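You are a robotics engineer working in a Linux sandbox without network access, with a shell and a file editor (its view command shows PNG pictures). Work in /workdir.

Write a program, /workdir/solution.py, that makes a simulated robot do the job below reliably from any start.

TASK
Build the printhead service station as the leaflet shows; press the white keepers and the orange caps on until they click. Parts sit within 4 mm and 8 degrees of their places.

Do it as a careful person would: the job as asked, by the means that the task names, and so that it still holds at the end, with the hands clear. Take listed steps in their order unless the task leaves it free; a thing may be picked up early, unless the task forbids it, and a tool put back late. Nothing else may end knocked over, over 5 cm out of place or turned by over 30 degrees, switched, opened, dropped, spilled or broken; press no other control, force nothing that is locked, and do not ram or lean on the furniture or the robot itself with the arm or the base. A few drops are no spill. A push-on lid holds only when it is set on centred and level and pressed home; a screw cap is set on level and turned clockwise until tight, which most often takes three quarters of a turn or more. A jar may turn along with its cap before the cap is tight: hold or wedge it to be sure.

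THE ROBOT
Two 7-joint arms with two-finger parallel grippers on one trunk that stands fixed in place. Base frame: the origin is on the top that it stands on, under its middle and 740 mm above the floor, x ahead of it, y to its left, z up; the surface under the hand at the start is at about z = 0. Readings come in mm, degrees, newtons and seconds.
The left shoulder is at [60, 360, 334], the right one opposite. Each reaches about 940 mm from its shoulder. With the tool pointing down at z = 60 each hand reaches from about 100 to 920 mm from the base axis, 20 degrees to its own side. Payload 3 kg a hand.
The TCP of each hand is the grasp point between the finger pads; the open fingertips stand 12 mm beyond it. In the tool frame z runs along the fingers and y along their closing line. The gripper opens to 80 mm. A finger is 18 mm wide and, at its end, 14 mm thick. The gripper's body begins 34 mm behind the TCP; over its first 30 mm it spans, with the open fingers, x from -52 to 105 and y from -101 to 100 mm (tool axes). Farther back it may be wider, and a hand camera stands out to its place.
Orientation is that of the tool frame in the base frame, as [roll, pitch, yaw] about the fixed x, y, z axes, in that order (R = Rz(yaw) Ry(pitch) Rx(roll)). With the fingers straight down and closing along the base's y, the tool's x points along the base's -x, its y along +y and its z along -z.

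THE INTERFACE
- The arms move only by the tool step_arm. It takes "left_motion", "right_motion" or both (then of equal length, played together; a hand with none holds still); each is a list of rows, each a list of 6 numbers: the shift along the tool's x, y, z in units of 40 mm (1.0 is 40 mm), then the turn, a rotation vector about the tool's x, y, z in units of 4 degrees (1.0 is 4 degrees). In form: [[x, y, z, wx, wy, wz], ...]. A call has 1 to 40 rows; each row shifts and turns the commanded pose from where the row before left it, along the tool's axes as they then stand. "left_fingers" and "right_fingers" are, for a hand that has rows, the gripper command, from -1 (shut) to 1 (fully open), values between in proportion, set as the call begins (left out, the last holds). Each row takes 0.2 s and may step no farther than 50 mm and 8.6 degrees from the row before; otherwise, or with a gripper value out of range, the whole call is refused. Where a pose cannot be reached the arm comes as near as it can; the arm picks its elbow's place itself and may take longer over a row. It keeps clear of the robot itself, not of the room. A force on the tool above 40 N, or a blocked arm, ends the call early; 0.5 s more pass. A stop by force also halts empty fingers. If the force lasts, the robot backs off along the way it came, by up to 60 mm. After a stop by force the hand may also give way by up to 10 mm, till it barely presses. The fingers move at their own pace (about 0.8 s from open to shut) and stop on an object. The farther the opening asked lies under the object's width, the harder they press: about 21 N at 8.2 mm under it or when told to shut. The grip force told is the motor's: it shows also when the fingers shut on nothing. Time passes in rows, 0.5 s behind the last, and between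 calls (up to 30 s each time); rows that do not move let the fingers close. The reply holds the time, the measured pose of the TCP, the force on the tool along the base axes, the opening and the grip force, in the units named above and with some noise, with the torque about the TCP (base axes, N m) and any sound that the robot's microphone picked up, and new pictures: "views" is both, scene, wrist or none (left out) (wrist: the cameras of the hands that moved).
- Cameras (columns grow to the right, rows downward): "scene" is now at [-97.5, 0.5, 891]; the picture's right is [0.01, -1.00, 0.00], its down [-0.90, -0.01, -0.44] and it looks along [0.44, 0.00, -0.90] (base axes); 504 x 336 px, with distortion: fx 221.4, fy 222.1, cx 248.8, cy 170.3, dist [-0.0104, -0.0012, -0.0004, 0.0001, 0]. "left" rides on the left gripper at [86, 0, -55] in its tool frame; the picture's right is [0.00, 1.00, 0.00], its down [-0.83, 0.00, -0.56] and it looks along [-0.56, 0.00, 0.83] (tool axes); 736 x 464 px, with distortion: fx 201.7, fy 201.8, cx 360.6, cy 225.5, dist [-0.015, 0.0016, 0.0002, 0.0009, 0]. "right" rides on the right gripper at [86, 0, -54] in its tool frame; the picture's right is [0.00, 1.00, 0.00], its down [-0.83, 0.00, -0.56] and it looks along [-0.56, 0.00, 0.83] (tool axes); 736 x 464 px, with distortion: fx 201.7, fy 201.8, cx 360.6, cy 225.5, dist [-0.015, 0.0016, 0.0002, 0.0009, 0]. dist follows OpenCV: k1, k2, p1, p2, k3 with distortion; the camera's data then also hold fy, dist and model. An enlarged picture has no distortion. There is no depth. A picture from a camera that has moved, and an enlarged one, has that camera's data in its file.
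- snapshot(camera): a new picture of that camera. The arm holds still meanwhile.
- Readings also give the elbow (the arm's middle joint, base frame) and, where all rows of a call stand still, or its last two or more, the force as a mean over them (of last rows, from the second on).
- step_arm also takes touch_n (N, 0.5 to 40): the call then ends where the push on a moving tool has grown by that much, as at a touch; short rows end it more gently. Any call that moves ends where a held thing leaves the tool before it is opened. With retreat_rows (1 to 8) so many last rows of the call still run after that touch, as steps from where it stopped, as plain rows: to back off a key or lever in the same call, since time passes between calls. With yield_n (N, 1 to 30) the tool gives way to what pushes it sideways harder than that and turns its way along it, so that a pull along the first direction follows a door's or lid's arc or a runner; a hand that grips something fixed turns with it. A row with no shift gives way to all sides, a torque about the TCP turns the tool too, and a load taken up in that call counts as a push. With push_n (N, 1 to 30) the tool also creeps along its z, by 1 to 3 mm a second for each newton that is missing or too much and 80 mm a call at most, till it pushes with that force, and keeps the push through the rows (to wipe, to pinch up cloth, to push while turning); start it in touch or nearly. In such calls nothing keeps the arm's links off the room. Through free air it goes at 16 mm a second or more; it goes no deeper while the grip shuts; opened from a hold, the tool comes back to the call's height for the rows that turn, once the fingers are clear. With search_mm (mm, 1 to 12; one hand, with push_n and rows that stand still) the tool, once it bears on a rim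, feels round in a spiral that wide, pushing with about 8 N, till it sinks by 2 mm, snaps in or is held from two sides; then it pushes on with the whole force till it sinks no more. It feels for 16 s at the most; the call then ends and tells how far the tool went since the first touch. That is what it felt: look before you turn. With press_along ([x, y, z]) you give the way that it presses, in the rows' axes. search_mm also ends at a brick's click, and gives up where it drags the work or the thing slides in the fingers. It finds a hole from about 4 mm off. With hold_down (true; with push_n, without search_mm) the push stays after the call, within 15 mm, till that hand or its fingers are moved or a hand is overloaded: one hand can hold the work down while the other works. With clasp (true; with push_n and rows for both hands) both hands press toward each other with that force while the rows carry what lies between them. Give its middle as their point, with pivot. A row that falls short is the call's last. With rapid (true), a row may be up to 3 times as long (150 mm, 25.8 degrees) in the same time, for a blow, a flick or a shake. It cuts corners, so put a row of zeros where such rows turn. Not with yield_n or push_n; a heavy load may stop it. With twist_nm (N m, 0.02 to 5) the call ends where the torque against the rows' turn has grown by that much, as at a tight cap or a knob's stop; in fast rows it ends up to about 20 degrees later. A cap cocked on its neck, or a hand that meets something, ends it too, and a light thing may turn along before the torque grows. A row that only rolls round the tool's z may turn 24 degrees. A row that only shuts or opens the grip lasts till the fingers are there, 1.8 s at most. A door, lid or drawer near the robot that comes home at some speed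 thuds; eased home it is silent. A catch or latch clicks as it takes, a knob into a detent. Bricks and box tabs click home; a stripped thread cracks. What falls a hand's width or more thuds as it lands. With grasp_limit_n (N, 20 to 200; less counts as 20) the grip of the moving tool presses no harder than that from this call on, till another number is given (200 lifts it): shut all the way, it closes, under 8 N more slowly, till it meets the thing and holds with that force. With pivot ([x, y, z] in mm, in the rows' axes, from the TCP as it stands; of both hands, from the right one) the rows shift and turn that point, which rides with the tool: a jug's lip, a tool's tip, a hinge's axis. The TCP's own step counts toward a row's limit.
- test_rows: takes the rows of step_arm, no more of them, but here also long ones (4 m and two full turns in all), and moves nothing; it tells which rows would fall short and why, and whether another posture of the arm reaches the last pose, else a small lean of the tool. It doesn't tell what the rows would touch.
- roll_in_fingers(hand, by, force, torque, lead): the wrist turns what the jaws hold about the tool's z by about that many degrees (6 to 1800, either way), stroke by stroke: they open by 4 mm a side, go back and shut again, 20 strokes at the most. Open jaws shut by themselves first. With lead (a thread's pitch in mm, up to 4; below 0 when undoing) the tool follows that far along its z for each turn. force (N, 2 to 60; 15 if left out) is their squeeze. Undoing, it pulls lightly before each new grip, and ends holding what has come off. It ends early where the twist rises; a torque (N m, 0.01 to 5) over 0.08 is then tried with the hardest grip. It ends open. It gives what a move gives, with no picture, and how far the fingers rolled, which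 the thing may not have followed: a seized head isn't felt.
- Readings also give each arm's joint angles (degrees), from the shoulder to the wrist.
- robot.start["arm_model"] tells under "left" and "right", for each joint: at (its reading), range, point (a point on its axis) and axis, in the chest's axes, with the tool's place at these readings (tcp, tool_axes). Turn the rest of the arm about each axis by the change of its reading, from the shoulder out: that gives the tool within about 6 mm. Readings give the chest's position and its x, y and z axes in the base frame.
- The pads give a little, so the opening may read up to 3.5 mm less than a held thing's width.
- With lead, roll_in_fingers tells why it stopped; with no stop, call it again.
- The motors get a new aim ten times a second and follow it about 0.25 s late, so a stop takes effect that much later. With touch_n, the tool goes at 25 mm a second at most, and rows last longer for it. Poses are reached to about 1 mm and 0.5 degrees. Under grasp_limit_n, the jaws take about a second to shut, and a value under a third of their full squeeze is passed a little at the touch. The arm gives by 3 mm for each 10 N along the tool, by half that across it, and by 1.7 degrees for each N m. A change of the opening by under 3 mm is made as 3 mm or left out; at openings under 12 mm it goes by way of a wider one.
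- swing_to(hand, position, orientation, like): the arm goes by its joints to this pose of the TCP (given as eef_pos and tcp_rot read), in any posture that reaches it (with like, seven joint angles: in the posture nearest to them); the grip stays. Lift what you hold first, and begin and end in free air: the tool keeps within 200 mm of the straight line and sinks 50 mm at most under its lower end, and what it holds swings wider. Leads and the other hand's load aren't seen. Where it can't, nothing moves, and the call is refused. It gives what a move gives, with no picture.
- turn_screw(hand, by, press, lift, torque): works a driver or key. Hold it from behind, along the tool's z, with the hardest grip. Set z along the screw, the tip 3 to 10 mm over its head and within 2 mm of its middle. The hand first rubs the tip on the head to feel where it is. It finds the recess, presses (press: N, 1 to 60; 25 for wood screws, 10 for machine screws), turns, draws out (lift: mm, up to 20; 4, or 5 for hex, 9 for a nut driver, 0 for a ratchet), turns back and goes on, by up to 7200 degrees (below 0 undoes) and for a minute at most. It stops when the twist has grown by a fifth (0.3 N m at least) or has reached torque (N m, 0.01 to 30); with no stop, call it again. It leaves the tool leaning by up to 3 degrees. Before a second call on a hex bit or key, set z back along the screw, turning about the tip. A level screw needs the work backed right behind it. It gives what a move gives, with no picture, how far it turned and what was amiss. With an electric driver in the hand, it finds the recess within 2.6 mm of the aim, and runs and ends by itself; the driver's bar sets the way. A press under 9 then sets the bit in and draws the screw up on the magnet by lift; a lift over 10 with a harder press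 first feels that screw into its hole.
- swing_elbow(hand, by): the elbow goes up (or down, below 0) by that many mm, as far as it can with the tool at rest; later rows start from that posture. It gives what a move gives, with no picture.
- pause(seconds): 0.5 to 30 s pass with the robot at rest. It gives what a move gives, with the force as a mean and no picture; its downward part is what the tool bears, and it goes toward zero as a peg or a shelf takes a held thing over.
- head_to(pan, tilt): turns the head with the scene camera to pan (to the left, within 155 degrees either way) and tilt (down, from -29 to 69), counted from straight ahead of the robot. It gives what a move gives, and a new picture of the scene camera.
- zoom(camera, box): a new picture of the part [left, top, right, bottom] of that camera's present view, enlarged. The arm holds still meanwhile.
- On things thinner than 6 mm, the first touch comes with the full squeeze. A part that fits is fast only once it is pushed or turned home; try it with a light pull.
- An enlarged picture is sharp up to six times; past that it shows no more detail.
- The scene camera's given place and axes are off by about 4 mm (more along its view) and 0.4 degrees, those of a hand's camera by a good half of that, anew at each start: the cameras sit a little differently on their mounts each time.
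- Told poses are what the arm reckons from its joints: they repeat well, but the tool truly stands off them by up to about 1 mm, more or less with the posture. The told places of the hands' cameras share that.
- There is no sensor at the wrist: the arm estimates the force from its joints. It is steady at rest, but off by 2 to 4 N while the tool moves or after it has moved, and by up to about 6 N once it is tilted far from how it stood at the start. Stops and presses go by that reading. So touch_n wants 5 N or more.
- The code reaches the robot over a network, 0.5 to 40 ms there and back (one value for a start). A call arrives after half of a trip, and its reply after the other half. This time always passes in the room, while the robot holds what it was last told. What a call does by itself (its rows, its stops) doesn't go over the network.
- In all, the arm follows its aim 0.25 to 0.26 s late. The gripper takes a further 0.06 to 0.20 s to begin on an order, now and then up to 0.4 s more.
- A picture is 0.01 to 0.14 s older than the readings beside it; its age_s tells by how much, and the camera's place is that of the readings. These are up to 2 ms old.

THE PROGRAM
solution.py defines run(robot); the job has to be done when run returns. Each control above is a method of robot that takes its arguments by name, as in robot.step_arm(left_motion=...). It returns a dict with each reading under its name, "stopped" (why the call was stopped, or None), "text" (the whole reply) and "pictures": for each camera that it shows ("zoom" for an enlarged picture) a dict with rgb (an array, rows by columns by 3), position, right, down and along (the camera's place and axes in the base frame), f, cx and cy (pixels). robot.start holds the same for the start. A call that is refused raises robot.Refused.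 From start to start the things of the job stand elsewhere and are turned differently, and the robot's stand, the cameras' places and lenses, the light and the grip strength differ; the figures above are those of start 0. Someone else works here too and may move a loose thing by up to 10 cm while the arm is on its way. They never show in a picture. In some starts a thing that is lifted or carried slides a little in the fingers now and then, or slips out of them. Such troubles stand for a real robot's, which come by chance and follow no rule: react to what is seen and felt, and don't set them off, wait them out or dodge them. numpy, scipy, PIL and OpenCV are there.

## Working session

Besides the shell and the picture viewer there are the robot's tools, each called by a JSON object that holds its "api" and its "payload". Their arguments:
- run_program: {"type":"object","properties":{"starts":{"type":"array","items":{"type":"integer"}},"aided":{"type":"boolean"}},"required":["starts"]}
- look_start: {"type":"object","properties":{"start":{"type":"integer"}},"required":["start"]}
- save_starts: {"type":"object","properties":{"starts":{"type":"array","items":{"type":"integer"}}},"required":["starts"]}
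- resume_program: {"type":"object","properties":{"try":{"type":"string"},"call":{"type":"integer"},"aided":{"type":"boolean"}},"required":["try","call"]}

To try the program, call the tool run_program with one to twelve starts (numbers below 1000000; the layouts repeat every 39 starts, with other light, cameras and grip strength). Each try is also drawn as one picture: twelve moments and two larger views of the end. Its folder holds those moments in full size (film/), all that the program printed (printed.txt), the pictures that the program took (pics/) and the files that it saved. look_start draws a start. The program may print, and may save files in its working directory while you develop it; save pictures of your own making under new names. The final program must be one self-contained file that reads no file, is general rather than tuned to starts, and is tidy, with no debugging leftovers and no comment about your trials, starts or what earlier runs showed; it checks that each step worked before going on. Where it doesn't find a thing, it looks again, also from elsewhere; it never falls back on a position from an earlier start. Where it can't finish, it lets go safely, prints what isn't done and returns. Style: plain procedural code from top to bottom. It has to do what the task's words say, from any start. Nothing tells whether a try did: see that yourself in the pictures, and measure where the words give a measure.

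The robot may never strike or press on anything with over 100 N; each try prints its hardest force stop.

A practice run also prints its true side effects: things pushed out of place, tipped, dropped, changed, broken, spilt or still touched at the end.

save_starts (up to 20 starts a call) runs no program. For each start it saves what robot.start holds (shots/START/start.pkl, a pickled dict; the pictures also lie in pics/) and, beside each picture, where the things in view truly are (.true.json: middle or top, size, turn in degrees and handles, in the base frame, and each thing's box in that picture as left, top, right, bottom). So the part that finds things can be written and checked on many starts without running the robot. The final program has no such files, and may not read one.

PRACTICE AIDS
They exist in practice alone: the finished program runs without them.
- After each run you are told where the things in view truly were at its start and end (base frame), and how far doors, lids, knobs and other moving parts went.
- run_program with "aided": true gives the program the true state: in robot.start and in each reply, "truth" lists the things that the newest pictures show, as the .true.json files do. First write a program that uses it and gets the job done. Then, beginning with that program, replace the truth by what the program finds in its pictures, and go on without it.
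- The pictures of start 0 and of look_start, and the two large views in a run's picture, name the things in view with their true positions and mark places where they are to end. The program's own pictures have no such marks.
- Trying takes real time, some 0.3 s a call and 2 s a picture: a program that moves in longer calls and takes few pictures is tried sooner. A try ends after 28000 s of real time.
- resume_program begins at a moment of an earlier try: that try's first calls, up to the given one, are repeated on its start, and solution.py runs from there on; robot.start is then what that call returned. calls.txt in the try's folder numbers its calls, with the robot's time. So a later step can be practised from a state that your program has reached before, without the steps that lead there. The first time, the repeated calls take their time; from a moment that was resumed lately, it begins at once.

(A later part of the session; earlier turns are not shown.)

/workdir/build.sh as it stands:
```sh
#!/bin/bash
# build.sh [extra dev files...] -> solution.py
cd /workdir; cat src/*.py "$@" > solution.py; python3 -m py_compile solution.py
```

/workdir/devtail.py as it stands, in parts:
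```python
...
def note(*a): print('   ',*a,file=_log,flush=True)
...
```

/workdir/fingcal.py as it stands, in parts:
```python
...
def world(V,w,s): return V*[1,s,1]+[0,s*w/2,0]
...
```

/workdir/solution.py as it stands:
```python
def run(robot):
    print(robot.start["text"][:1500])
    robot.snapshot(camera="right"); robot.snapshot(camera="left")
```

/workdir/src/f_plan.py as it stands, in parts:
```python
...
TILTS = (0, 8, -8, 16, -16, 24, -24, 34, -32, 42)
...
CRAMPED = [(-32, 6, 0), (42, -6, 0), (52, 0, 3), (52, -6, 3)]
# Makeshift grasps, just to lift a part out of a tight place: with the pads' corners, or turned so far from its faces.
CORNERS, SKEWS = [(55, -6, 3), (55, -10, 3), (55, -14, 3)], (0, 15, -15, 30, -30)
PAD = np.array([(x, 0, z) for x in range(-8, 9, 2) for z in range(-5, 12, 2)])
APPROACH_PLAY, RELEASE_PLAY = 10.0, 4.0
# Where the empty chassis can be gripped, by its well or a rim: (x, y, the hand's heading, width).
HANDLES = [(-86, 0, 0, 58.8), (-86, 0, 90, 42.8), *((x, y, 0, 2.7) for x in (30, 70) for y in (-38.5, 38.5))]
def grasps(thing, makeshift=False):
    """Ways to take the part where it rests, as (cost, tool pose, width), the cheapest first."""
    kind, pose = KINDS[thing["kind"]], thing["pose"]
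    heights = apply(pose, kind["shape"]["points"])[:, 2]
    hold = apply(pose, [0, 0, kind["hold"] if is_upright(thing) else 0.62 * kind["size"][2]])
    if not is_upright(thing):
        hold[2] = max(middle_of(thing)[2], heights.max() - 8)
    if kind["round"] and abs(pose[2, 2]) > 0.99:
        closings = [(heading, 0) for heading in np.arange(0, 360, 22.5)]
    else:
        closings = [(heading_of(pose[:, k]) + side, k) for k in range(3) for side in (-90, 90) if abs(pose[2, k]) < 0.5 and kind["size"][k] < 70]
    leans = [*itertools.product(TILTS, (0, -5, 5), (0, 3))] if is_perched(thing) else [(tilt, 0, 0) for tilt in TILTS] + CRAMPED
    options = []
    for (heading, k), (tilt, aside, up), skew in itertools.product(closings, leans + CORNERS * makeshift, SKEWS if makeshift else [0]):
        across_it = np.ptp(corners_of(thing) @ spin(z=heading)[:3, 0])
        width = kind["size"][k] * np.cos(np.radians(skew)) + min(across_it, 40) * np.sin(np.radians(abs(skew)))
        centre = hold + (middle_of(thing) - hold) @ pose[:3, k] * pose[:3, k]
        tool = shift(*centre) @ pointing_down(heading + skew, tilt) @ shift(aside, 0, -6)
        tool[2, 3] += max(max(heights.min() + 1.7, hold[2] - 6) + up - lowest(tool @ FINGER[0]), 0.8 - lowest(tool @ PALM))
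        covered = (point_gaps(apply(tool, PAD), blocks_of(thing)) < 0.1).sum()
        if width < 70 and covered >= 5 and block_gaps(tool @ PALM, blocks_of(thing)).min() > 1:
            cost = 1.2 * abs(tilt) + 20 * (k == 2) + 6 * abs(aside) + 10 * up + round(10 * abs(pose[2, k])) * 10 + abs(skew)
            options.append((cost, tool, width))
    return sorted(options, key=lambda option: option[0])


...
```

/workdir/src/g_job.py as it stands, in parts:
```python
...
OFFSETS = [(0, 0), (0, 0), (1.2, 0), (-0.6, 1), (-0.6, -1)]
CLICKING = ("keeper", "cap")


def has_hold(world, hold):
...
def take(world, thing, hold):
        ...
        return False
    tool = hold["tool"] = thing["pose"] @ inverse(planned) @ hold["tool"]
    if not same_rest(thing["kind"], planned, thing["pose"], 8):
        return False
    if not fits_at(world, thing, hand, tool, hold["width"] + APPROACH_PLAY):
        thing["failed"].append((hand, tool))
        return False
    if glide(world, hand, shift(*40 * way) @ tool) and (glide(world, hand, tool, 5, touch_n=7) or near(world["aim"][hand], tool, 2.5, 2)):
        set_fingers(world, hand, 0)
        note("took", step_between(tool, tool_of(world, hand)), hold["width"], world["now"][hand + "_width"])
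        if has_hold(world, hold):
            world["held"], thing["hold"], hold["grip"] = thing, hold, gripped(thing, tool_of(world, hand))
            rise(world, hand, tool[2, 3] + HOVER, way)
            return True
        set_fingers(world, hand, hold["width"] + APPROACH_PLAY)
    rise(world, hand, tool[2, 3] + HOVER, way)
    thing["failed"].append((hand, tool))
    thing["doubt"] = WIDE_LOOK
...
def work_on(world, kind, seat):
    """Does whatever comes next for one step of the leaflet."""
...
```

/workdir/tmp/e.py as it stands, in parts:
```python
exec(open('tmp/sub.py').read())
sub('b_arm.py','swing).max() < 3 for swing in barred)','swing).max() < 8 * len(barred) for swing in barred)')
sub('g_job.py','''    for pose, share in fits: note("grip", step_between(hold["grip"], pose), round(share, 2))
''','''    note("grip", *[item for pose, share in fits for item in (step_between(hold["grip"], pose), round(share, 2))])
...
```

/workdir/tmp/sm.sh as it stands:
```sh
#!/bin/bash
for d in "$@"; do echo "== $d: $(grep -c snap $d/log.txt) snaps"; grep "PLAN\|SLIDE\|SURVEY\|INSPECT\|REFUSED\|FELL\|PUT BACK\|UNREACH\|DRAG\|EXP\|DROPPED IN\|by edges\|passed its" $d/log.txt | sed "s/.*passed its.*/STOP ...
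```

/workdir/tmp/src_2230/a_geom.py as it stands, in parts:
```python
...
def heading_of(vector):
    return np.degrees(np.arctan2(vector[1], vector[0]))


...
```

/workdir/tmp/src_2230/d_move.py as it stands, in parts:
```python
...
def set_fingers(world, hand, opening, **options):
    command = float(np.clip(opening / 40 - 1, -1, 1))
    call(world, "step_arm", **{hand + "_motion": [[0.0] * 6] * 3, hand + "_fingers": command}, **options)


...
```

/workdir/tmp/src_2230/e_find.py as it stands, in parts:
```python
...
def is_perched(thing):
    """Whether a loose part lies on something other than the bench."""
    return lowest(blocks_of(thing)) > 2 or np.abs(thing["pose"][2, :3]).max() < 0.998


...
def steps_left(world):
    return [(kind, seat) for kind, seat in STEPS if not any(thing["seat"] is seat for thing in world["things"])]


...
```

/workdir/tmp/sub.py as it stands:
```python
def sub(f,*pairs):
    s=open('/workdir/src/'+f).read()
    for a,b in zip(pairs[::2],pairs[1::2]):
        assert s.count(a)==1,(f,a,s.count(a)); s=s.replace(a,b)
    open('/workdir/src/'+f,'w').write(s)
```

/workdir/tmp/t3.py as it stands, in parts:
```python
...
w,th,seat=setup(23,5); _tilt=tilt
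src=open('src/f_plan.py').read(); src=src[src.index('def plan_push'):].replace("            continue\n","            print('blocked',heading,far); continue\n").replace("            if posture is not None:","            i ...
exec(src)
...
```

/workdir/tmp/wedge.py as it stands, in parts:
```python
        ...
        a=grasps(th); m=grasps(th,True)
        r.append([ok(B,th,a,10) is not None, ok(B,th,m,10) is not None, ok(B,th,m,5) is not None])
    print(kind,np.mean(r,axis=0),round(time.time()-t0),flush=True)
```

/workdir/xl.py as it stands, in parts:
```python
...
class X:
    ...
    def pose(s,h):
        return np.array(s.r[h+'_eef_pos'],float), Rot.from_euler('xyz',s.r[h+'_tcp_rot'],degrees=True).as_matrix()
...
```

```bash
cd /workdir && python3 - <<'E'
exec(open('tmp/sub.py').read())
sub('g_job.py',
'''        set_fingers(world, hand, 0)
        note("took"''',
'''        set_fingers(world, hand, 0, grasp_limit_n=FOAM_GRIP if thing["kind"] == "pad" else FULL_GRIP)
        note("took"''',
'''CLICKING = ("keeper", "cap")
''','''CLICKING = ("keeper", "cap")
FOAM_GRIP, FULL_GRIP = 20, 200
''',
'''            set_fingers(world, hand, 0)
            world["dragged"] = has_hold''','''            set_fingers(world, hand, 0, grasp_limit_n=FULL_GRIP)
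            world["dragged"] = has_hold''')
E
cat > tmp/short.py <<'E'

_work_on=work_on
def follow_leaflet(world):
    for kind, seat in steps_left(world)[:2]:
        for attempt in range(10):
            work_on(world, kind, seat)
            if any(thing["seat"] is seat for thing in world["things"]): break
E
grep -n "passed its" -B3 runs/034_start3/log.txt runs/034_start9/log.txt runs/035_start25/log.txt | cut -c1-190; ./build.sh devtail.py tmp/short.py
```

```text
runs/034_start3/log.txt-64-      seen pad [372.88  62.47  14.  ] [0. 0. 1.] 1.8 0.83 | [(1.8, 0.83), (1.55, 0.82), (0.85, 0.33), (0.84, 0.32), (0.43, 0.11)]
runs/034_start3/log.txt-65-  179   58.9 step_ l  [372.9, 61.9, 68.9] F [-0.4, 0.4, -0.3] w 62.1 
runs/034_start3/log.txt-66-  181   61.0 step_ l {'touch_n': 7} [373.1, 61.8, 28.3] F [-0.2, -0.3, -1.0] w 62.1 
runs/034_start3/log.txt:67:  183   62.0 step_ l {'left_fingers': -1.0} [373.4, 62.0, 29.2] F [-0.8, 0.4, 2.4] w 40.2  stops so far: 1, the hardest at 40 N stopped in row 1 (left hand): the f
--
runs/034_start9/log.txt-170-    seated [ 0.66  0.47 -0.13 -0.8   2.01  0.  ] 0.77
runs/034_start9/log.txt-171-    PLAN wiper ('right', -1, 24)
runs/034_start9/log.txt-172-  365  177.4 swing l  [429.7, 519.8, 329.5] F [-0.1, -1.5, -1.5] w 15.6 [-18 -25  -5 145  -2  60  -1]
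runs/034_start9/log.txt:173:  368  179.4 swing r  [564.3, -152.2, 217.1] F [1.2, 1.4, -0.8] w 53.4 [  5  11  22 123 -23  54 -19] stops so far: 1, the hardest at 40 N stopped (right hand): th
--
runs/035_start25/log.txt-417-    view 57
runs/035_start25/log.txt-418-      seen cap [474.58 -68.23   6.5 ] [-1.  0.  0.] 1.51 0.79 | [(1.51, 0.79), (1.07, 0.54), (0.81, 0.57), (0.29, 0.44)]
runs/035_start25/log.txt-419-  874  440.1 step_ r  [470.6, -70.7, 54.3] F [-0.5, -0.1, -2.4] w 38.1 
runs/035_start25/log.txt:420:  877  442.6 step_ r {'touch_n': 7} [475.3, -68.2, 14.8] F [0.1, -0.1, 0.0] w 38.1  stops so far: 1, the hardest at 40 N stopped in row 9 (right hand): the force
--
runs/035_start25/log.txt-491-    view 64
runs/035_start25/log.txt-492-      seen cap [149.77   9.9    6.5 ] [ 1. -0.  0.] 1.41 0.71 | [(1.41, 0.71), (1.13, 0.61), (0.75, 0.4), (0.64, 0.3), (0.64, 0.44)]
runs/035_start25/log.txt-493- 1067  538.6 step_ r  [150.3, 9.7, 52.7] F [-0.2, 0.3, -0.2] w 28.3  stops so far: 1, the hardest at 40 N
runs/035_start25/log.txt:494: 1070  540.9 step_ r {'touch_n': 7} [150.0, 9.9, 13.6] F [-2.0, -1.1, -1.2] w 28.3  stops so far: 2, the hardest at 40 N stopped in row 8 (right hand): the force
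```

{"api": "run_program", "payload": {"starts": [26,3,9,25,22,107], "aided": true}}

```text
start 26: the program ran to its end; ended at 151 s after 86 calls; force stops 0; side effects: none; picture: runs/042_start26/film.png
truly, at the start (base frame, mm): station chassis middle [321.0, -61.0, 21.0], turned -85.0 degrees; waste ink pad middle [135.0, 12.0, 14.0], turned 91.0 degrees; spittoon hood middle [328.0, 156.0, 17.0], turned -11.0 degrees; nozzle wiper middle [332.0, 88.0, 16.0], turned -86.0 degrees; nozzle wiper middle [343.0, 280.0, 16.0], turned -42.0 degrees; sled spring middle [425.0, 70.0, 10.0], turned -98.0 degrees; sled spring middle [395.0, -38.0, 10.0], turned 149.0 degrees; cap sled middle [434.0, -189.0, 6.0], turned -110.0 degrees; post keeper middle [352.0, -301.0, 7.0], turned 91.0 degrees; post keeper middle [422.0, -79.0, 7.0], turned -114.0 degrees; nozzle cap middle [278.0, -312.0, 7.0], turned 0.0 degrees; nozzle cap middle [390.0, -380.0, 7.0], turned -158.0 degrees; nozzle cap middle [221.0, 32.0, 7.0], turned -1.0 degrees; nozzle cap middle [205.0, -83.0, 7.0], turned -179.0 degrees; leaflet middle [610.0, -25.0, 133.0], turned -90.0 degrees; pack of surface wipes middle [601.0, 395.0, 27.0], turned -83.0 degrees
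truly, at the end (base frame, mm): station chassis middle [321.0, -61.0, 21.0], turned -85.0 degrees; waste ink pad middle [313.0, 25.0, 20.0], turned 95.0 degrees; spittoon hood middle [313.0, 25.0, 23.0], turned -85.0 degrees; nozzle wiper middle [332.0, 88.0, 16.0], turned -86.0 degrees; nozzle wiper middle [343.0, 280.0, 16.0], turned -42.0 degrees; sled spring middle [425.0, 70.0, 10.0], turned -98.0 degrees; sled spring middle [395.0, -38.0, 10.0], turned 149.0 degrees; cap sled middle [434.0, -189.0, 6.0], turned -110.0 degrees; post keeper middle [352.0, -301.0, 7.0], turned 91.0 degrees; post keeper middle [422.0, -79.0, 7.0], turned -114.0 degrees; nozzle cap middle [278.0, -312.0, 7.0], turned 0.0 degrees; nozzle cap middle [390.0, -380.0, 7.0], turned -158.0 degrees; nozzle cap middle [221.0, 32.0, 7.0], turned -1.0 degrees; pack of surface wipes middle [601.0, 395.0, 27.0], turned -83.0 degrees; mug middle [601.0, 785.0, 48.0], turned -125.0 degrees
Not done: these parts are not in place: spring, spring, wiper, wiper, sled, keeper, keeper, cap, cap, cap, cap

start 3: the program ran to its end; ended at 122 s after 71 calls; force stops 0; side effects: none; picture: runs/042_start3/film.png
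truly, at the start (base frame, mm): station chassis middle [241.0, -59.0, 21.0], turned 178.0 degrees; waste ink pad middle [373.0, 62.0, 14.0], turned -83.0 degrees; spittoon hood middle [298.0, 254.0, 17.0], turned 160.0 degrees; nozzle wiper middle [414.0, 383.0, 16.0], turned -75.0 degrees; nozzle wiper middle [341.0, 165.0, 16.0], turned -85.0 degrees; sled spring middle [451.0, 163.0, 10.0], turned 82.0 degrees; sled spring middle [272.0, 119.0, 10.0], turned 127.0 degrees; cap sled middle [153.0, -202.0, 6.0], turned 152.0 degrees; post keeper middle [232.0, 57.0, 7.0], turned 75.0 degrees; post keeper middle [193.0, -130.0, 7.0], turned -155.0 degrees; nozzle cap middle [255.0, -193.0, 7.0], turned -133.0 degrees; nozzle cap middle [216.0, 113.0, 7.0], turned -8.0 degrees; nozzle cap middle [282.0, -376.0, 7.0], turned -56.0 degrees; nozzle cap middle [461.0, -43.0, 7.0], turned -34.0 degrees; leaflet middle [610.0, 25.0, 133.0], turned -90.0 degrees; pack of surface wipes middle [601.0, 445.0, 27.0], turned -83.0 degrees
truly, at the end (base frame, mm): station chassis middle [243.0, -59.0, 21.0], turned 178.0 degrees; waste ink pad middle [329.0, -63.0, 20.0], turned -2.0 degrees; spittoon hood middle [329.0, -63.0, 23.0], turned 178.0 degrees; nozzle wiper middle [414.0, 383.0, 16.0], turned -75.0 degrees; nozzle wiper middle [341.0, 165.0, 16.0], turned -85.0 degrees; sled spring middle [451.0, 163.0, 10.0], turned 82.0 degrees; sled spring middle [272.0, 119.0, 10.0], turned 127.0 degrees; cap sled middle [153.0, -202.0, 6.0], turned 152.0 degrees; post keeper middle [232.0, 57.0, 7.0], turned 75.0 degrees; post keeper middle [193.0, -130.0, 7.0], turned -155.0 degrees; nozzle cap middle [255.0, -193.0, 7.0], turned -133.0 degrees; nozzle cap middle [216.0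, 113.0, 7.0], turned -8.0 degrees; nozzle cap middle [282.0, -376.0, 7.0], turned -56.0 degrees; nozzle cap middle [461.0, -43.0, 7.0], turned -34.0 degrees; pack of surface wipes middle [601.0, 445.0, 27.0], turned -83.0 degrees
Not done: these parts are not in place: spring, spring, wiper, wiper, sled, keeper, keeper, cap, cap, cap, cap

start 9: the program ran to its end; ended at 124 s after 72 calls; force stops 0; side effects: none; picture: runs/042_start9/film.png
truly, at the start (base frame, mm): station chassis middle [256.0, -54.0, 21.0], turned 16.0 degrees; waste ink pad middle [454.0, 198.0, 14.0], turned 37.0 degrees; spittoon hood middle [101.0, 87.0, 17.0], turned 178.0 degrees; nozzle wiper middle [214.0, 51.0, 16.0], turned 132.0 degrees; nozzle wiper middle [239.0, 312.0, 16.0], turned -44.0 degrees; sled spring middle [230.0, -241.0, 10.0], turned 139.0 degrees; cap sled middle [417.0, 32.0, 6.0], turned -87.0 degrees; post keeper middle [411.0, -155.0, 7.0], turned 153.0 degrees; post keeper middle [459.0, -351.0, 7.0], turned 123.0 degrees; nozzle cap middle [123.0, -199.0, 7.0], turned 54.0 degrees; nozzle cap middle [362.0, -282.0, 7.0], turned -31.0 degrees; nozzle cap middle [307.0, -181.0, 7.0], turned -26.0 degrees; nozzle cap middle [216.0, -319.0, 7.0], turned -1.0 degrees; leaflet middle [604.0, 1.0, 133.0], turned -92.0 degrees
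truly, at the end (base frame, mm): station chassis middle [256.0, -54.0, 21.0], turned 16.0 degrees; waste ink pad middle [174.0, -77.0, 20.0], turned 16.0 degrees; spittoon hood middle [174.0, -77.0, 23.0], turned -165.0 degrees; nozzle wiper middle [214.0, 51.0, 16.0], turned 132.0 degrees; nozzle wiper middle [239.0, 312.0, 16.0], turned -44.0 degrees; sled spring middle [106.0, -133.0, 10.0], turned -131.0 degrees; sled spring middle [230.0, -241.0, 10.0], turned 139.0 degrees; cap sled middle [417.0, 32.0, 6.0], turned -87.0 degrees; post keeper middle [411.0, -155.0, 7.0], turned 153.0 degrees; post keeper middle [459.0, -351.0, 7.0], turned 123.0 degrees; nozzle cap middle [123.0, -199.0, 7.0], turned 54.0 degrees; nozzle cap middle [362.0, -282.0, 7.0], turned -31.0 degrees; nozzle cap middle [307.0, -181.0, 7.0], turned -26.0 degrees; nozzle cap middle [216.0, -319.0, 7.0], turned -1.0 degrees; pack of surface wipes middle [601.0, 395.0, 27.0], turned -83.0 degrees; mug middle [601.0, 785.0, 48.0], turned -125.0 degrees
Not done: these parts are not in place: spring, spring, wiper, wiper, sled, keeper, keeper, cap, cap, cap, cap

start 25: the program ran to its end; ended at 120 s after 69 calls; force stops 0; side effects: none; picture: runs/042_start25/film.png
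truly, at the start (base frame, mm): station chassis middle [256.0, 173.0, 21.0], turned -36.0 degrees; waste ink pad middle [364.0, -77.0, 14.0], turned 162.0 degrees; spittoon hood middle [293.0, 444.0, 17.0], turned -94.0 degrees; nozzle wiper middle [354.0, 27.0, 16.0], turned 177.0 degrees; nozzle wiper middle [275.0, -55.0, 16.0], turned 133.0 degrees; sled spring middle [474.0, -108.0, 10.0], turned -172.0 degrees; sled spring middle [465.0, 127.0, 10.0], turned -24.0 degrees; cap sled middle [452.0, -207.0, 6.0], turned -112.0 degrees; post keeper middle [457.0, -13.0, 7.0], turned -141.0 degrees; post keeper middle [366.0, -152.0, 7.0], turned -124.0 degrees; nozzle cap middle [474.0, -69.0, 7.0], turned -148.0 degrees; nozzle cap middle [150.0, 10.0, 7.0], turned -78.0 degrees; nozzle cap middle [422.0, 118.0, 7.0], turned 143.0 degrees; nozzle cap middle [217.0, -139.0, 7.0], turned 108.0 degrees; leaflet middle [610.0, 75.0, 133.0], turned -90.0 degrees; pack of surface wipes middle [601.0, 495.0, 27.0], turned -83.0 degrees
truly, at the end (base frame, mm): station chassis middle [253.0, 175.0, 21.0], turned -36.0 degrees; waste ink pad middle [184.0, 226.0, 20.0], turned 144.0 degrees; spittoon hood middle [184.0, 226.0, 23.0], turned -36.0 degrees; nozzle wiper middle [354.0, 27.0, 16.0], turned 177.0 degrees; nozzle wiper middle [275.0, -55.0, 16.0], turned 133.0 degrees; sled spring middle [474.0, -108.0, 10.0], turned -172.0 degrees; sled spring middle [465.0, 127.0, 10.0], turned -24.0 degrees; cap sled middle [452.0, -207.0, 6.0], turned -112.0 degrees; post keeper middle [457.0, -13.0, 7.0], turned -141.0 degrees; post keeper middle [366.0, -152.0, 7.0], turned -124.0 degrees; nozzle cap middle [474.0, -69.0, 7.0], turned -148.0 degrees; nozzle cap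 middle [150.0, 10.0, 7.0], turned -78.0 degrees; nozzle cap middle [422.0, 118.0, 7.0], turned 143.0 degrees; nozzle cap middle [217.0, -139.0, 7.0], turned 108.0 degrees; pack of surface wipes middle [601.0, 495.0, 27.0], turned -83.0 degrees; sticky notes middle [601.0, -765.0, 5.0], turned -102.0 degrees
Not done: these parts are not in place: spring, spring, wiper, wiper, sled, keeper, keeper, cap, cap, cap, cap

start 22: the program ran to its end; ended at 163 s after 86 calls; force stops 0; side effects: none; picture: runs/042_start22/film.png
truly, at the start (base frame, mm): station chassis middle [272.0, -164.0, 21.0], turned 114.0 degrees; waste ink pad middle [217.0, 296.0, 14.0], turned -24.0 degrees; spittoon hood middle [147.0, 23.0, 17.0], turned 169.0 degrees; nozzle wiper middle [409.0, -88.0, 16.0], turned 146.0 degrees; nozzle wiper middle [228.0, 66.0, 16.0], turned -83.0 degrees; sled spring middle [265.0, 112.0, 10.0], turned 82.0 degrees; sled spring middle [254.0, 241.0, 10.0], turned 21.0 degrees; cap sled middle [395.0, 1.0, 6.0], turned -1.0 degrees; post keeper middle [293.0, -432.0, 7.0], turned -116.0 degrees; post keeper middle [460.0, -371.0, 7.0], turned -4.0 degrees; nozzle cap middle [278.0, -340.0, 7.0], turned -31.0 degrees; nozzle cap middle [360.0, -337.0, 7.0], turned -121.0 degrees; nozzle cap middle [463.0, -233.0, 7.0], turned 17.0 degrees; leaflet middle [610.0, -125.0, 133.0], turned -90.0 degrees; pack of surface wipes middle [601.0, 295.0, 27.0], turned -83.0 degrees
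truly, at the end (base frame, mm): station chassis middle [273.0, -166.0, 21.0], turned 114.0 degrees; waste ink pad middle [308.0, -245.0, 20.0], turned -66.0 degrees; spittoon hood middle [308.0, -245.0, 23.0], turned -66.0 degrees; nozzle wiper middle [409.0, -88.0, 16.0], turned 146.0 degrees; nozzle wiper middle [228.0, 66.0, 16.0], turned -83.0 degrees; sled spring middle [265.0, 112.0, 10.0], turned 82.0 degrees; sled spring middle [254.0, 241.0, 10.0], turned 21.0 degrees; cap sled middle [395.0, 1.0, 6.0], turned -1.0 degrees; post keeper middle [293.0, -432.0, 7.0], turned -116.0 degrees; post keeper middle [460.0, -371.0, 7.0], turned -4.0 degrees; nozzle cap middle [278.0, -340.0, 7.0], turned -31.0 degrees; nozzle cap middle [360.0, -337.0, 7.0], turned -121.0 degrees; nozzle cap middle [463.0, -233.0, 7.0], turned 17.0 degrees; mug middle [601.0, 685.0, 48.0], turned -125.0 degrees; pack of surface wipes middle [601.0, 295.0, 27.0], turned -83.0 degrees
Not done: these parts are not in place: spring, spring, wiper, wiper, sled, keeper, keeper, cap, cap, cap, cap

start 107: the program ran to its end; ended at 105 s after 62 calls; force stops 0; side effects: none; picture: runs/042_start107/film.png
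truly, at the start (base frame, mm): station chassis middle [240.0, -101.0, 21.0], turned 152.0 degrees; waste ink pad middle [339.0, 169.0, 14.0], turned -132.0 degrees; spittoon hood middle [124.0, 58.0, 17.0], turned -13.0 degrees; nozzle wiper middle [280.0, 106.0, 16.0], turned -125.0 degrees; nozzle wiper middle [264.0, 246.0, 16.0], turned 32.0 degrees; sled spring middle [397.0, -249.0, 10.0], turned 7.0 degrees; sled spring middle [416.0, 185.0, 10.0], turned 175.0 degrees; cap sled middle [419.0, 12.0, 6.0], turned 94.0 degrees; post keeper middle [339.0, -219.0, 7.0], turned 102.0 degrees; post keeper middle [458.0, -304.0, 7.0], turned 37.0 degrees; nozzle cap middle [306.0, -378.0, 7.0], turned 70.0 degrees; nozzle cap middle [292.0, -254.0, 7.0], turned -78.0 degrees; nozzle cap middle [441.0, -101.0, 7.0], turned 180.0 degrees; nozzle cap middle [236.0, -326.0, 7.0], turned 94.0 degrees; pack of surface wipes middle [601.0, 345.0, 27.0], turned -83.0 degrees; leaflet middle [596.0, -60.0, 133.0], turned -91.0 degrees
truly, at the end (base frame, mm): station chassis middle [240.0, -101.0, 21.0], turned 152.0 degrees; waste ink pad middle [316.0, -142.0, 20.0], turned 152.0 degrees; spittoon hood middle [316.0, -142.0, 23.0], turned -28.0 degrees; nozzle wiper middle [280.0, 106.0, 16.0], turned -125.0 degrees; nozzle wiper middle [264.0, 246.0, 16.0], turned 32.0 degrees; sled spring middle [397.0, -249.0, 10.0], turned 7.0 degrees; sled spring middle [416.0, 185.0, 10.0], turned 175.0 degrees; cap sled middle [419.0, 12.0, 6.0], turned 94.0 degrees; post keeper middle [339.0, -219.0, 7.0], turned 102.0 degrees; post keeper middle [458.0, -304.0, 7.0], turned 37.0 degrees; nozzle cap middle [306.0, -378.0, 7.0], turned 70.0 degrees; nozzle cap middle [292.0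, -254.0, 7.0], turned -78.0 degrees; nozzle cap middle [441.0, -101.0, 7.0], turned 180.0 degrees; nozzle cap middle [236.0, -326.0, 7.0], turned 94.0 degrees; pack of surface wipes middle [601.0, 345.0, 27.0], turned -83.0 degrees; mug middle [601.0, 735.0, 48.0], turned -125.0 degrees
Not done: these parts are not in place: spring, spring, wiper, wiper, sled, keeper, keeper, cap, cap, cap, cap
```

```bash
cd /workdir; for d in runs/042_*; do echo "== $d"; grep "PLAN\|took\|grip \[\|down \[\|seated\|FELL\|INSPECT" $d/log.txt | cut -c1-130; done; echo; for d in runs/039_* runs/036_*; do echo $d $(sed -n '/PLAN pad/,/PLAN hood/p' $d/log.txt | grep -c "down \["); done | tr '\n' ';'
```

```text
== runs/042_start107
    PLAN pad ('left', -1, 36)
    took [-0.15 -0.37  0.76 -0.07 -0.07 -0.06] 36.0 27.7
    grip [ 0.24  0.01 -0.26  0.04  0.22 -0.02] 0.43 [-2.09 -0.01  3.83  0.04  2.15 -0.05] 0.39
    grip [ 0.   -0.02 -0.07  0.01 -0.01 -0.05] 0.5 [-2.69 -0.    4.66  0.01  2.21 -0.02] 0.5
    down [ 0.38 -0.24  0.25 -0.16 -0.09  0.15]
    seated [ 0.45 -0.23  0.4  -0.09  0.1   0.06] 0.85
    PLAN hood ('left', -1, 65)
    took [-0.28 -0.06  0.28  0.12  0.08  0.06] 65.0 64.1
    grip [ 0.31 -0.05  0.16 -0.05  0.12  0.01] 0.78 [ 0.32 -0.05  0.16 -0.05  0.12  0.01] 0.78
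    grip [-0.05 -0.01 -0.01 -0.   -0.03  0.05] 0.77 [-0.05 -0.01 -0.01 -0.01 -0.03  0.05] 0.77
    down [ 0.03  0.32  0.32  0.06 -0.16  0.06]
    seated [0.08 0.32 0.22 0.05 0.24 0.03] 0.81
== runs/042_start22
    PLAN pad ('right', -1, 52)
    took [ 0.44  0.04  0.18 -0.17  0.08 -0.18] 52.0 41.4
    grip [ 0.42 -0.01 -0.82  0.1   0.02 -0.11] 0.59 [ 0.55 -0.01 -0.93  0.11  0.02 -0.11] 0.59
    grip [-0.77 -0.01  0.48  0.07 -0.07 -0.07] 0.53 [-0.85 -0.01  0.54  0.06 -0.09 -0.06] 0.53
    down [-0.08  0.2  12.26 -0.19  0.07  0.09]
    down [-0.18 -0.4   6.56 -0.15 -0.01  0.05]
    down [ 1.52 -0.8   0.26 -0.15 -0.01  0.05]
    seated [ 1.42 -1.58  0.35  0.06  0.1   0.2 ] 0.84
    PLAN hood ('left', -1, 65)
    INSPECT hood 110
    INSPECT hood 30
    PLAN hood ('left', -1, 65)
    took [ 0.15  0.45  0.1  -0.06  0.22 -0.05] 65.0 64.2
    grip [ 0.74 -0.05 -0.34  0.03  0.25 -0.06] 0.78 [ 0.75 -0.04 -0.34  0.03  0.26 -0.06] 0.78
    grip [-0.04  0.   -0.05  0.05 -0.1   0.01] 0.79 [-0.05  0.   -0.05  0.05 -0.1   0.01] 0.79
    down [ 0.42 -0.48  0.38  0.15  0.05 -0.14]
    seated [ 0.28 -0.18  0.49  0.23  0.07 -0.15] 0.83
== runs/042_start25
    PLAN pad ('right', -1, 52)
    took [-0.11  0.19  0.36 -0.03 -0.09 -0.13] 52.0 40.9
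    grip [ 0.    0.   -0.41 -0.02 -0.16 -0.01] 0.54 [ 0.04 -0.   -0.45 -0.02 -0.16 -0.01] 0.54
    grip [ 0.7   0.02 -0.52  0.    0.13 -0.02] 0.63 [ 0.77  0.01 -0.59 -0.    0.12 -0.02] 0.63
    down [ 0.27  0.21 13.83 -0.07  0.08 -0.08]
    down [ 1.27  0.21 12.93  0.07  0.1  -0.09]
    down [ 0.07  1.31  1.13 -0.07  0.08  0.02]
    seated [-0.85  0.82  1.27  0.    0.3   0.24] 0.83
    PLAN hood ('right', -1, 65)
    took [-0.07 -0.63  0.18  0.01  0.1   0.01] 65.0 64.4
    grip [ 1.32 -0.04 -2.15 -0.24  0.19  0.04] 0.81 [ 1.36 -0.04 -2.18 -0.24  0.2   0.03] 0.81
    grip [ 0.13  0.01 -0.05 -0.03  0.03 -0.01] 0.79 [ 0.14  0.01 -0.05 -0.03  0.03 -0.  ] 0.79
    down [ 0.58  0.33  1.32 -0.07  0.03 -0.01]
    seated [-0.04 -0.08  1.84 -0.07  0.21  0.03] 0.77
== runs/042_start26
    PLAN pad ('left', -1, 36)
    took [ 0.04  0.2  -0.4   0.1   0.   -0.29] 36.0 0.0
    INSPECT pad 110
    INSPECT pad 30
    PLAN pad ('right', -1, 36)
    took [-0.04 -0.39  0.1  -0.1   0.09 -0.11] 36.0 27.9
    grip [ 0.27  0.   -0.42  0.03 -0.26 -0.01] 0.49 [-2.83  0.01  6.16  0.04  4.09 -0.01] 0.48
    grip [-0.1   0.    0.05  0.02 -0.04 -0.  ] 0.52 [-3.34  0.02  6.65  0.03  4.21  0.03] 0.55
    down [-0.05  0.4  -0.02 -0.06  0.1  -0.17]
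    seated [ 0.17  0.41  0.31  0.04  0.25 -0.15] 0.86
    PLAN hood ('right', -1, 49)
    took [ 0.21  0.32  0.3  -0.12 -0.08  0.19] 49.0 48.3
    grip [ 0.52 -0.07 -0.12  0.01  0.27  0.11] 0.83 [ 0.54 -0.07 -0.12  0.01  0.28  0.11] 0.83
    grip [ 0.02 -0.06 -0.03  0.05 -0.02  0.06] 0.83 [ 0.02 -0.05 -0.03  0.05 -0.02  0.06] 0.83
    down [-0.02  0.17 -0.05  0.07 -0.15  0.25]
    seated [-0.17  0.22  0.47  0.15 -0.01 -0.06] 0.8
== runs/042_start3
    PLAN pad ('left', -1, 52)
    took [ 0.13 -0.06  0.4   0.21 -0.07 -0.21] 52.0 41.1
    grip [ 0.49  0.02 -0.41  0.08  0.28 -0.01] 0.54 [ 0.6   0.02 -0.49  0.08  0.32 -0.01] 0.54
    grip [ 0.2   0.   -0.12  0.01  0.05 -0.01] 0.59 [ 0.24 -0.   -0.15  0.    0.06 -0.01] 0.58
    down [ 0.04 -0.77 12.33  0.   -0.16 -0.03]
    down [ 0.64 -0.57  0.63  0.01  0.04 -0.03]
    seated [ 1.21 -0.35  0.8   0.06 -0.    0.08] 0.84
    PLAN hood ('right', -1, 49)
    PLAN hood ('right', -1, 65)
    took [ 0.2  -0.03  0.2  -0.04 -0.09 -0.12] 65.0 64.3
    grip [-0.22 -0.07  0.22 -0.19  0.09 -0.11] 0.8 [-0.23 -0.07  0.23 -0.2   0.08 -0.11] 0.8
    grip [ 0.01 -0.02 -0.01 -0.    0.01 -0.01] 0.82 [ 0.01 -0.02 -0.01 -0.    0.01 -0.01] 0.82
    down [ 0.46  0.17  0.39 -0.1  -0.09  0.21]
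    seated [ 0.29 -0.16  0.41 -0.35  0.06  0.27] 0.82
== runs/042_start9
    PLAN pad ('left', -1, 52)
    took [ 0.06 -0.47  0.5   0.02  0.14  0.1 ] 52.0 42.3
    grip [ 0.35 -0.   -0.62 -0.01 -0.    0.  ] 0.6 [ 0.48 -0.   -0.73 -0.    0.02  0.  ] 0.6
    grip [ 0.09 -0.01 -0.08  0.   -0.01 -0.01] 0.63 [ 0.11 -0.01 -0.09  0.   -0.01 -0.01] 0.63
    down [ 0.51 -0.43  0.8  -0.19 -0.07  0.25]
    seated [ 0.58  0.18  0.73 -0.07 -0.19  0.06] 0.84
    PLAN hood ('right', -1, 49)
    took [ 0.05  0.22  0.36  0.1   0.09 -0.02] 49.0 48.3
    grip [ 0.51 -0.09  0.22 -0.13  0.11 -0.08] 0.75 [ 0.53 -0.09  0.22 -0.13  0.13 -0.08] 0.75
    grip [ 0.18 -0.   -0.04  0.02  0.12 -0.04] 0.77 [ 0.19 -0.   -0.04  0.02  0.12 -0.03] 0.77
    down [0.29 0.24 0.03 0.22 0.06 0.09]
    seated [ 0.33  0.06 -0.19 -0.04  0.15 -0.08] 0.79

runs/039_start105 3;runs/039_start106 1;runs/039_start107 1;runs/039_start108 2;runs/039_start109 1;runs/039_start120 2;runs/039_start125 1;runs/039_start26 3;runs/036_start16 1;runs/036_start20 2;runs/036_start41 0;runs/036_start44 0;runs/036_start46 1;runs/036_start47 0;
```

```bash
cd /workdir && python3 - <<'E'
exec(open('tmp/sub.py').read())
sub('f_plan.py',
'''CORNERS, SKEWS = [(55, -6, 3), (55, -10, 3), (55, -14, 3)], (0, 15, -15, 30, -30)
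''','''CORNERS, SKEWS = [(55, -6, 3), (55, -10, 3), (55, -14, 3)], (0, 15, -15, 30, -30)
# Grasps for a part that lies in the chassis; the makeshift ones nip its very top, above the rim.
PERCHED, NIPS = [*itertools.product(TILTS, (0, -5, 5), (0, 4))], [*itertools.product((0, 8, -8, 20, -20), (0, -5, 5, -9, 9), (4, 8))]
''',
'''    if kind["round"] and abs(pose[2, 2]) > 0.99:
        closings = [(heading, 0) for heading in np.arange(0, 360, 22.5)]
    else:
        closings = [(heading_of(pose[:, k]) + side, k) for k in range(3) for side in (-90, 90) if abs(pose[2, k]) < 0.5 and kind["size"][k] < 70]
    leans = [*itertools.product(TILTS, (0, -5, 5), (0, 3))] if is_perched(thing) else [(tilt, 0, 0) for tilt in TILTS] + CRAMPED
    options = []
    for (heading, k), (tilt, aside, up), skew in itertools.product(closings, leans + CORNERS * makeshift, SKEWS if makeshift else [0]):
''','''    if kind["round"] and abs(pose[2, 2]) > 0.99:
        closings = [(heading, 0, 0) for heading in np.arange(0, 360, 22.5)]
    else:
        closings = [(heading_of(pose[:, k]) + side, k, skew) for k in range(3) for side in (-90, 90) for skew in (SKEWS if makeshift else [0])
                    if abs(pose[2, k]) < 0.5 and kind["size"][k] < 70]
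    leans = PERCHED + NIPS * makeshift if is_perched(thing) else [(tilt, 0, 0) for tilt in TILTS] + CRAMPED
    options = []
    for (heading, k, skew), (tilt, aside, up) in itertools.product(closings, dict.fromkeys(leans + CORNERS * makeshift)):
''')
E
sed -i 's/r.append(\[ok(B,th,a,10) is not None, ok(B,th,m,10) is not None, ok(B,th,m,5) is not None\])/r.append([ok(B,th,a,10) is not None, ok(B,th,m,10) is not None]); r[-1][1] or print("  no",middle_of(th),th["pose"][:3,2],th["pose"][:3,1])/' tmp/wedge.py
(python3 tmp/wedge.py keeper > tmp/w1.txt &) ; python3 tmp/wedge.py cap > tmp/w2.txt; sleep 20; cat tmp/w1.txt tmp/w2.txt
```

```text
  no [  2.28 -17.59  13.05] [ 1.   -0.02  0.  ] [0.02 1.   0.  ]
  no [45.01 18.72 13.05] [-0.84  0.54  0.  ] [-0.54 -0.84  0.  ]
  no [ 65.79 -18.83  13.05] [0.14 0.99 0.  ] [-0.99  0.14  0.  ]
  no [ -9.78 -28.63  13.05] [0. 0. 1.] [-0.29  0.96  0.  ]
  no [ 60.22 -18.5   13.05] [0. 0. 1.] [-0.17 -0.99  0.  ]
  no [-14.89 -27.25  13.05] [-0.82  0.57  0.  ] [-0.57 -0.82  0.  ]
keeper [0.2 0.8] 111
  no [45.01 18.72 12.55] [-0.84  0.54  0.  ] [-0.54 -0.84  0.  ]
  no [-4.54 23.12 15.05] [ 0.  0. -1.] [0.78 0.63 0.  ]
  no [ 60.22 -18.5   15.05] [ 0.  0. -1.] [0.17 0.99 0.  ]
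  no [40.59 20.49 12.55] [-0.77  0.64  0.  ] [-0.64 -0.77  0.  ]
cap [0.1  0.87] 139
```

```bash
cd /workdir && cat tmp/inject.py; N=150 tmp/sm.sh runs/037_start84 runs/037_start47
```

```text
# ===== injected troubles (development only): PLAN maps start number -> set of troubles
import os
_S=int(os.getcwd().split('start')[-1]) if 'start' in os.getcwd() else -1
_rng=np.random.default_rng(_S+7); _T=PLAN.get(_S,{}); _cnt={}
def _once(tag,kind,n=1):
    _cnt[tag,kind]=_cnt.get((tag,kind),0)+1
    return _cnt[tag,kind]<=n
if 'wiggle' in _T:
    _insert=insert
    def insert(world,thing,hold,goal):
        a=_rng.uniform(0,6.28); r=_rng.uniform(1.5,2.6); OFFSETS[0]=(r*np.cos(a),r*np.sin(a)); note('EXP offset',thing['kind'],np.round(OFFSETS[0],1))
        return _insert(world,thing,hold,goal)
def _drop(world,hand,way):
    note('EXP drop',world['held']['kind'],way)
    w=world['now'][hand+'_width']; aim=world['aim'][hand]
    set_fingers(world,hand,w-1.5) if False else None
    glide(world,hand,shift(*way)@aim,max(np.linalg.norm(way)/4,1),**{hand+'_fingers':float(np.clip((w+5)/40-1,-1,1))})
    set_fingers(world,hand,w+5); call(world,'pause',seconds=0.5); set_fingers(world,hand,0); set_fingers(world,hand,0)
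_deliver=deliver
def deliver(world,thing,seat,hold,release):
    k=thing['kind']; hand=hold['hand']
    if k in _T.get('bench',()) and _once('bench',k):
        d=(release['tool'][:3,3]-hold['tool'][:3,3])*[1,1,0]; d=unit(d)*min(np.linalg.norm(d)*0.5,_rng.uniform(60,140))
        rise(world,hand,_rng.uniform(90,150)); _drop(world,hand,d)
    elif k in _T.get('station',()) and release['turns left']<0 and _once('station',k):
        if swing(world,hand,release['posture']): _drop(world,hand,np.r_[_rng.normal(0,18,2),0])
    return _deliver(world,thing,seat,hold,release)
_take=take
def take(world,thing,hold):
    return _take(world,thing,hold)
_move=move_part
def move_part(world,thing,seat):
    k=thing['kind']; a=_rng.uniform(0,6.28); d=_rng.uniform(30,100)*np.array([np.cos(a),np.sin(a),0])
    if k in _T.get('moved',()) and _once('moved',k):
        m=middle_of(thing); thing['pose']=shift(*(m+d))@spin(z=_rng.uniform(-40,40))@shift(*-m)@thing['pose']; note('EXP moved',k,d)
    if k in _T.get('chassis',()) and _once('chassis',k):
        place_station(world,shift(*d)@world['things'][0]['pose']@spin(z=_rng.uniform(-20,20))); note('EXP moved chassis',d)
    return _move(world,thing,seat)
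_insert2=insert
def insert(world,thing,hold,goal):
    k=thing['kind']; hand=hold['hand']
    if k in _T.get('seat',()) and _once('seat',k):
        tool=aim_at_seat(world,thing,hold,goal)
        if tool is not None:
            off=_rng.normal(0,_T.get('scatter',0.01),2); up=_T.get('height',3)
            glide(world,hand,shift(*off,min(LEADS[k]+up,64))@tool,15); note('EXP seatdrop',k,off)
            w=world['now'][hand+'_width']; set_fingers(world,hand,w+5); rise(world,hand,tool[2,3]+75); set_fingers(world,hand,0); set_fingers(world,hand,0)
            return False
    return _insert2(world,thing,hold,goal)
== runs/037_start84: 1 snaps
SURVEY;pad R -1 36;EXP seatdrop pad [-3.94 -1.53];FELL;DROPPED IN False;pad R -1 36;hood R -1 65;EXP seatdrop hood [-1.86 -1.78;FELL;DROPPED IN True;spring R -1 12;EXP seatdrop spring [0.24 4.23;FELL;Ispring 110;Ispring 30;spring R 1 12;spring L -1 12;spring R 0 12;spring R -1 12;wiper R -1 24;EXP seatdrop wiper [0.75 0.01];FELL;DROPPED IN True;wiper L -1 12;sled L 0 45;sled R -1 36;EXP seatdrop sled [1.64 1.79];FELL;DROPPED IN True;keeper R -1 14;EXP seatdrop keeper [-0.74  3.;FELL;Ikeeper 110;Ikeeper 30;keeper None;keeper R -1 14;keeper None;SLIDE keeper None;SURVEY;Ikeeper 30;keeper None;SLIDE keeper None;SURVEY;keeper None;SLIDE keeper None;SURVEY;Ikeeper 30;keeper None;SLIDE keeper None;SURVEY;Ikeeper 30;keeper None;SLIDE keeper None;SURVEY;Ikeeper 30;keeper None;SLIDE keeper None;SURVEY;Ikeeper 30;keeper None;SLIDE keeper None;SURVEY;TOO MANY SURVEYS;keeper None;SLIDE keeper None;
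== runs/037_start47: 6 snaps
SURVEY;pad R -1 36;EXP seatdrop pad [1.25 1.75];FELL;DROPPED IN False;pad R -1 36;hood R -1 65;EXP seatdrop hood [ 1.07 -0.33;FELL;DROPPED IN True;spring R -1 12;EXP seatdrop spring [-0.3  -0.;FELL;Ispring 110;Ispring 30;spring R 1 17;spring R -1 12;PUT BACK;SURVEY;spring L 1 12;spring L -1 12;PUT BACK;SURVEY;spring R 1 20;spring R -1 12;spring R 0 12;spring R 1 12;spring R 0 12;spring R -1 12;wiper R -1 24;EXP seatdrop wiper [-0.77  0.3;FELL;DROPPED IN True;wiper R -1 12;sled L -1 36;EXP seatdrop sled [-1.03  0.89;FELL;DROPPED IN True;keeper L -1 14;EXP seatdrop keeper [ 0.35 -0.;FELL;DROPPED IN False;keeper R -1 14;keeper L -1 14;Icap 30;cap L 0 28;cap R -1 28;EXP seatdrop cap [ 0.69 -0.33];FELL;DROPPED IN False;cap R -1 28;Icap 30;cap L 0 28;cap R -1 28;Icap 30;cap L 1 28;cap L 0 28;cap R -1 28;cap R -1 28;Icap 30;cap R 0 28;cap R -1 28;
```

```bash
cd /workdir && sed -i "s/return _cnt\[tag,kind\]<=n/return _cnt[tag,kind] in _T.get('at',(1,))/" tmp/inject.py && cat > tmp/plan.py <<'E'

ALL=('pad','hood','spring','wiper','sled','keeper','cap'); KC=('keeper','cap')
PLAN={47:{'seat':ALL,'height':10,'scatter':1.0},84:{'seat':ALL,'height':8,'scatter':3.0},
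 50:{'station':KC,'at':(1,3,5)},52:{'station':KC,'at':(1,3,5)},57:{'seat':KC,'height':10,'scatter':10.0,'at':(1,3,5)},60:{'seat':KC,'height':10,'scatter':14.0,'at':(1,3,5)},
 66:{'station':('spring','wiper'),'at':(1,3)},67:{'seat':KC,'height':20,'scatter':14.0,'at':(1,3,5)}}
E
./build.sh devtail.py tmp/plan.py tmp/inject.py
```

```text
(no output)
```

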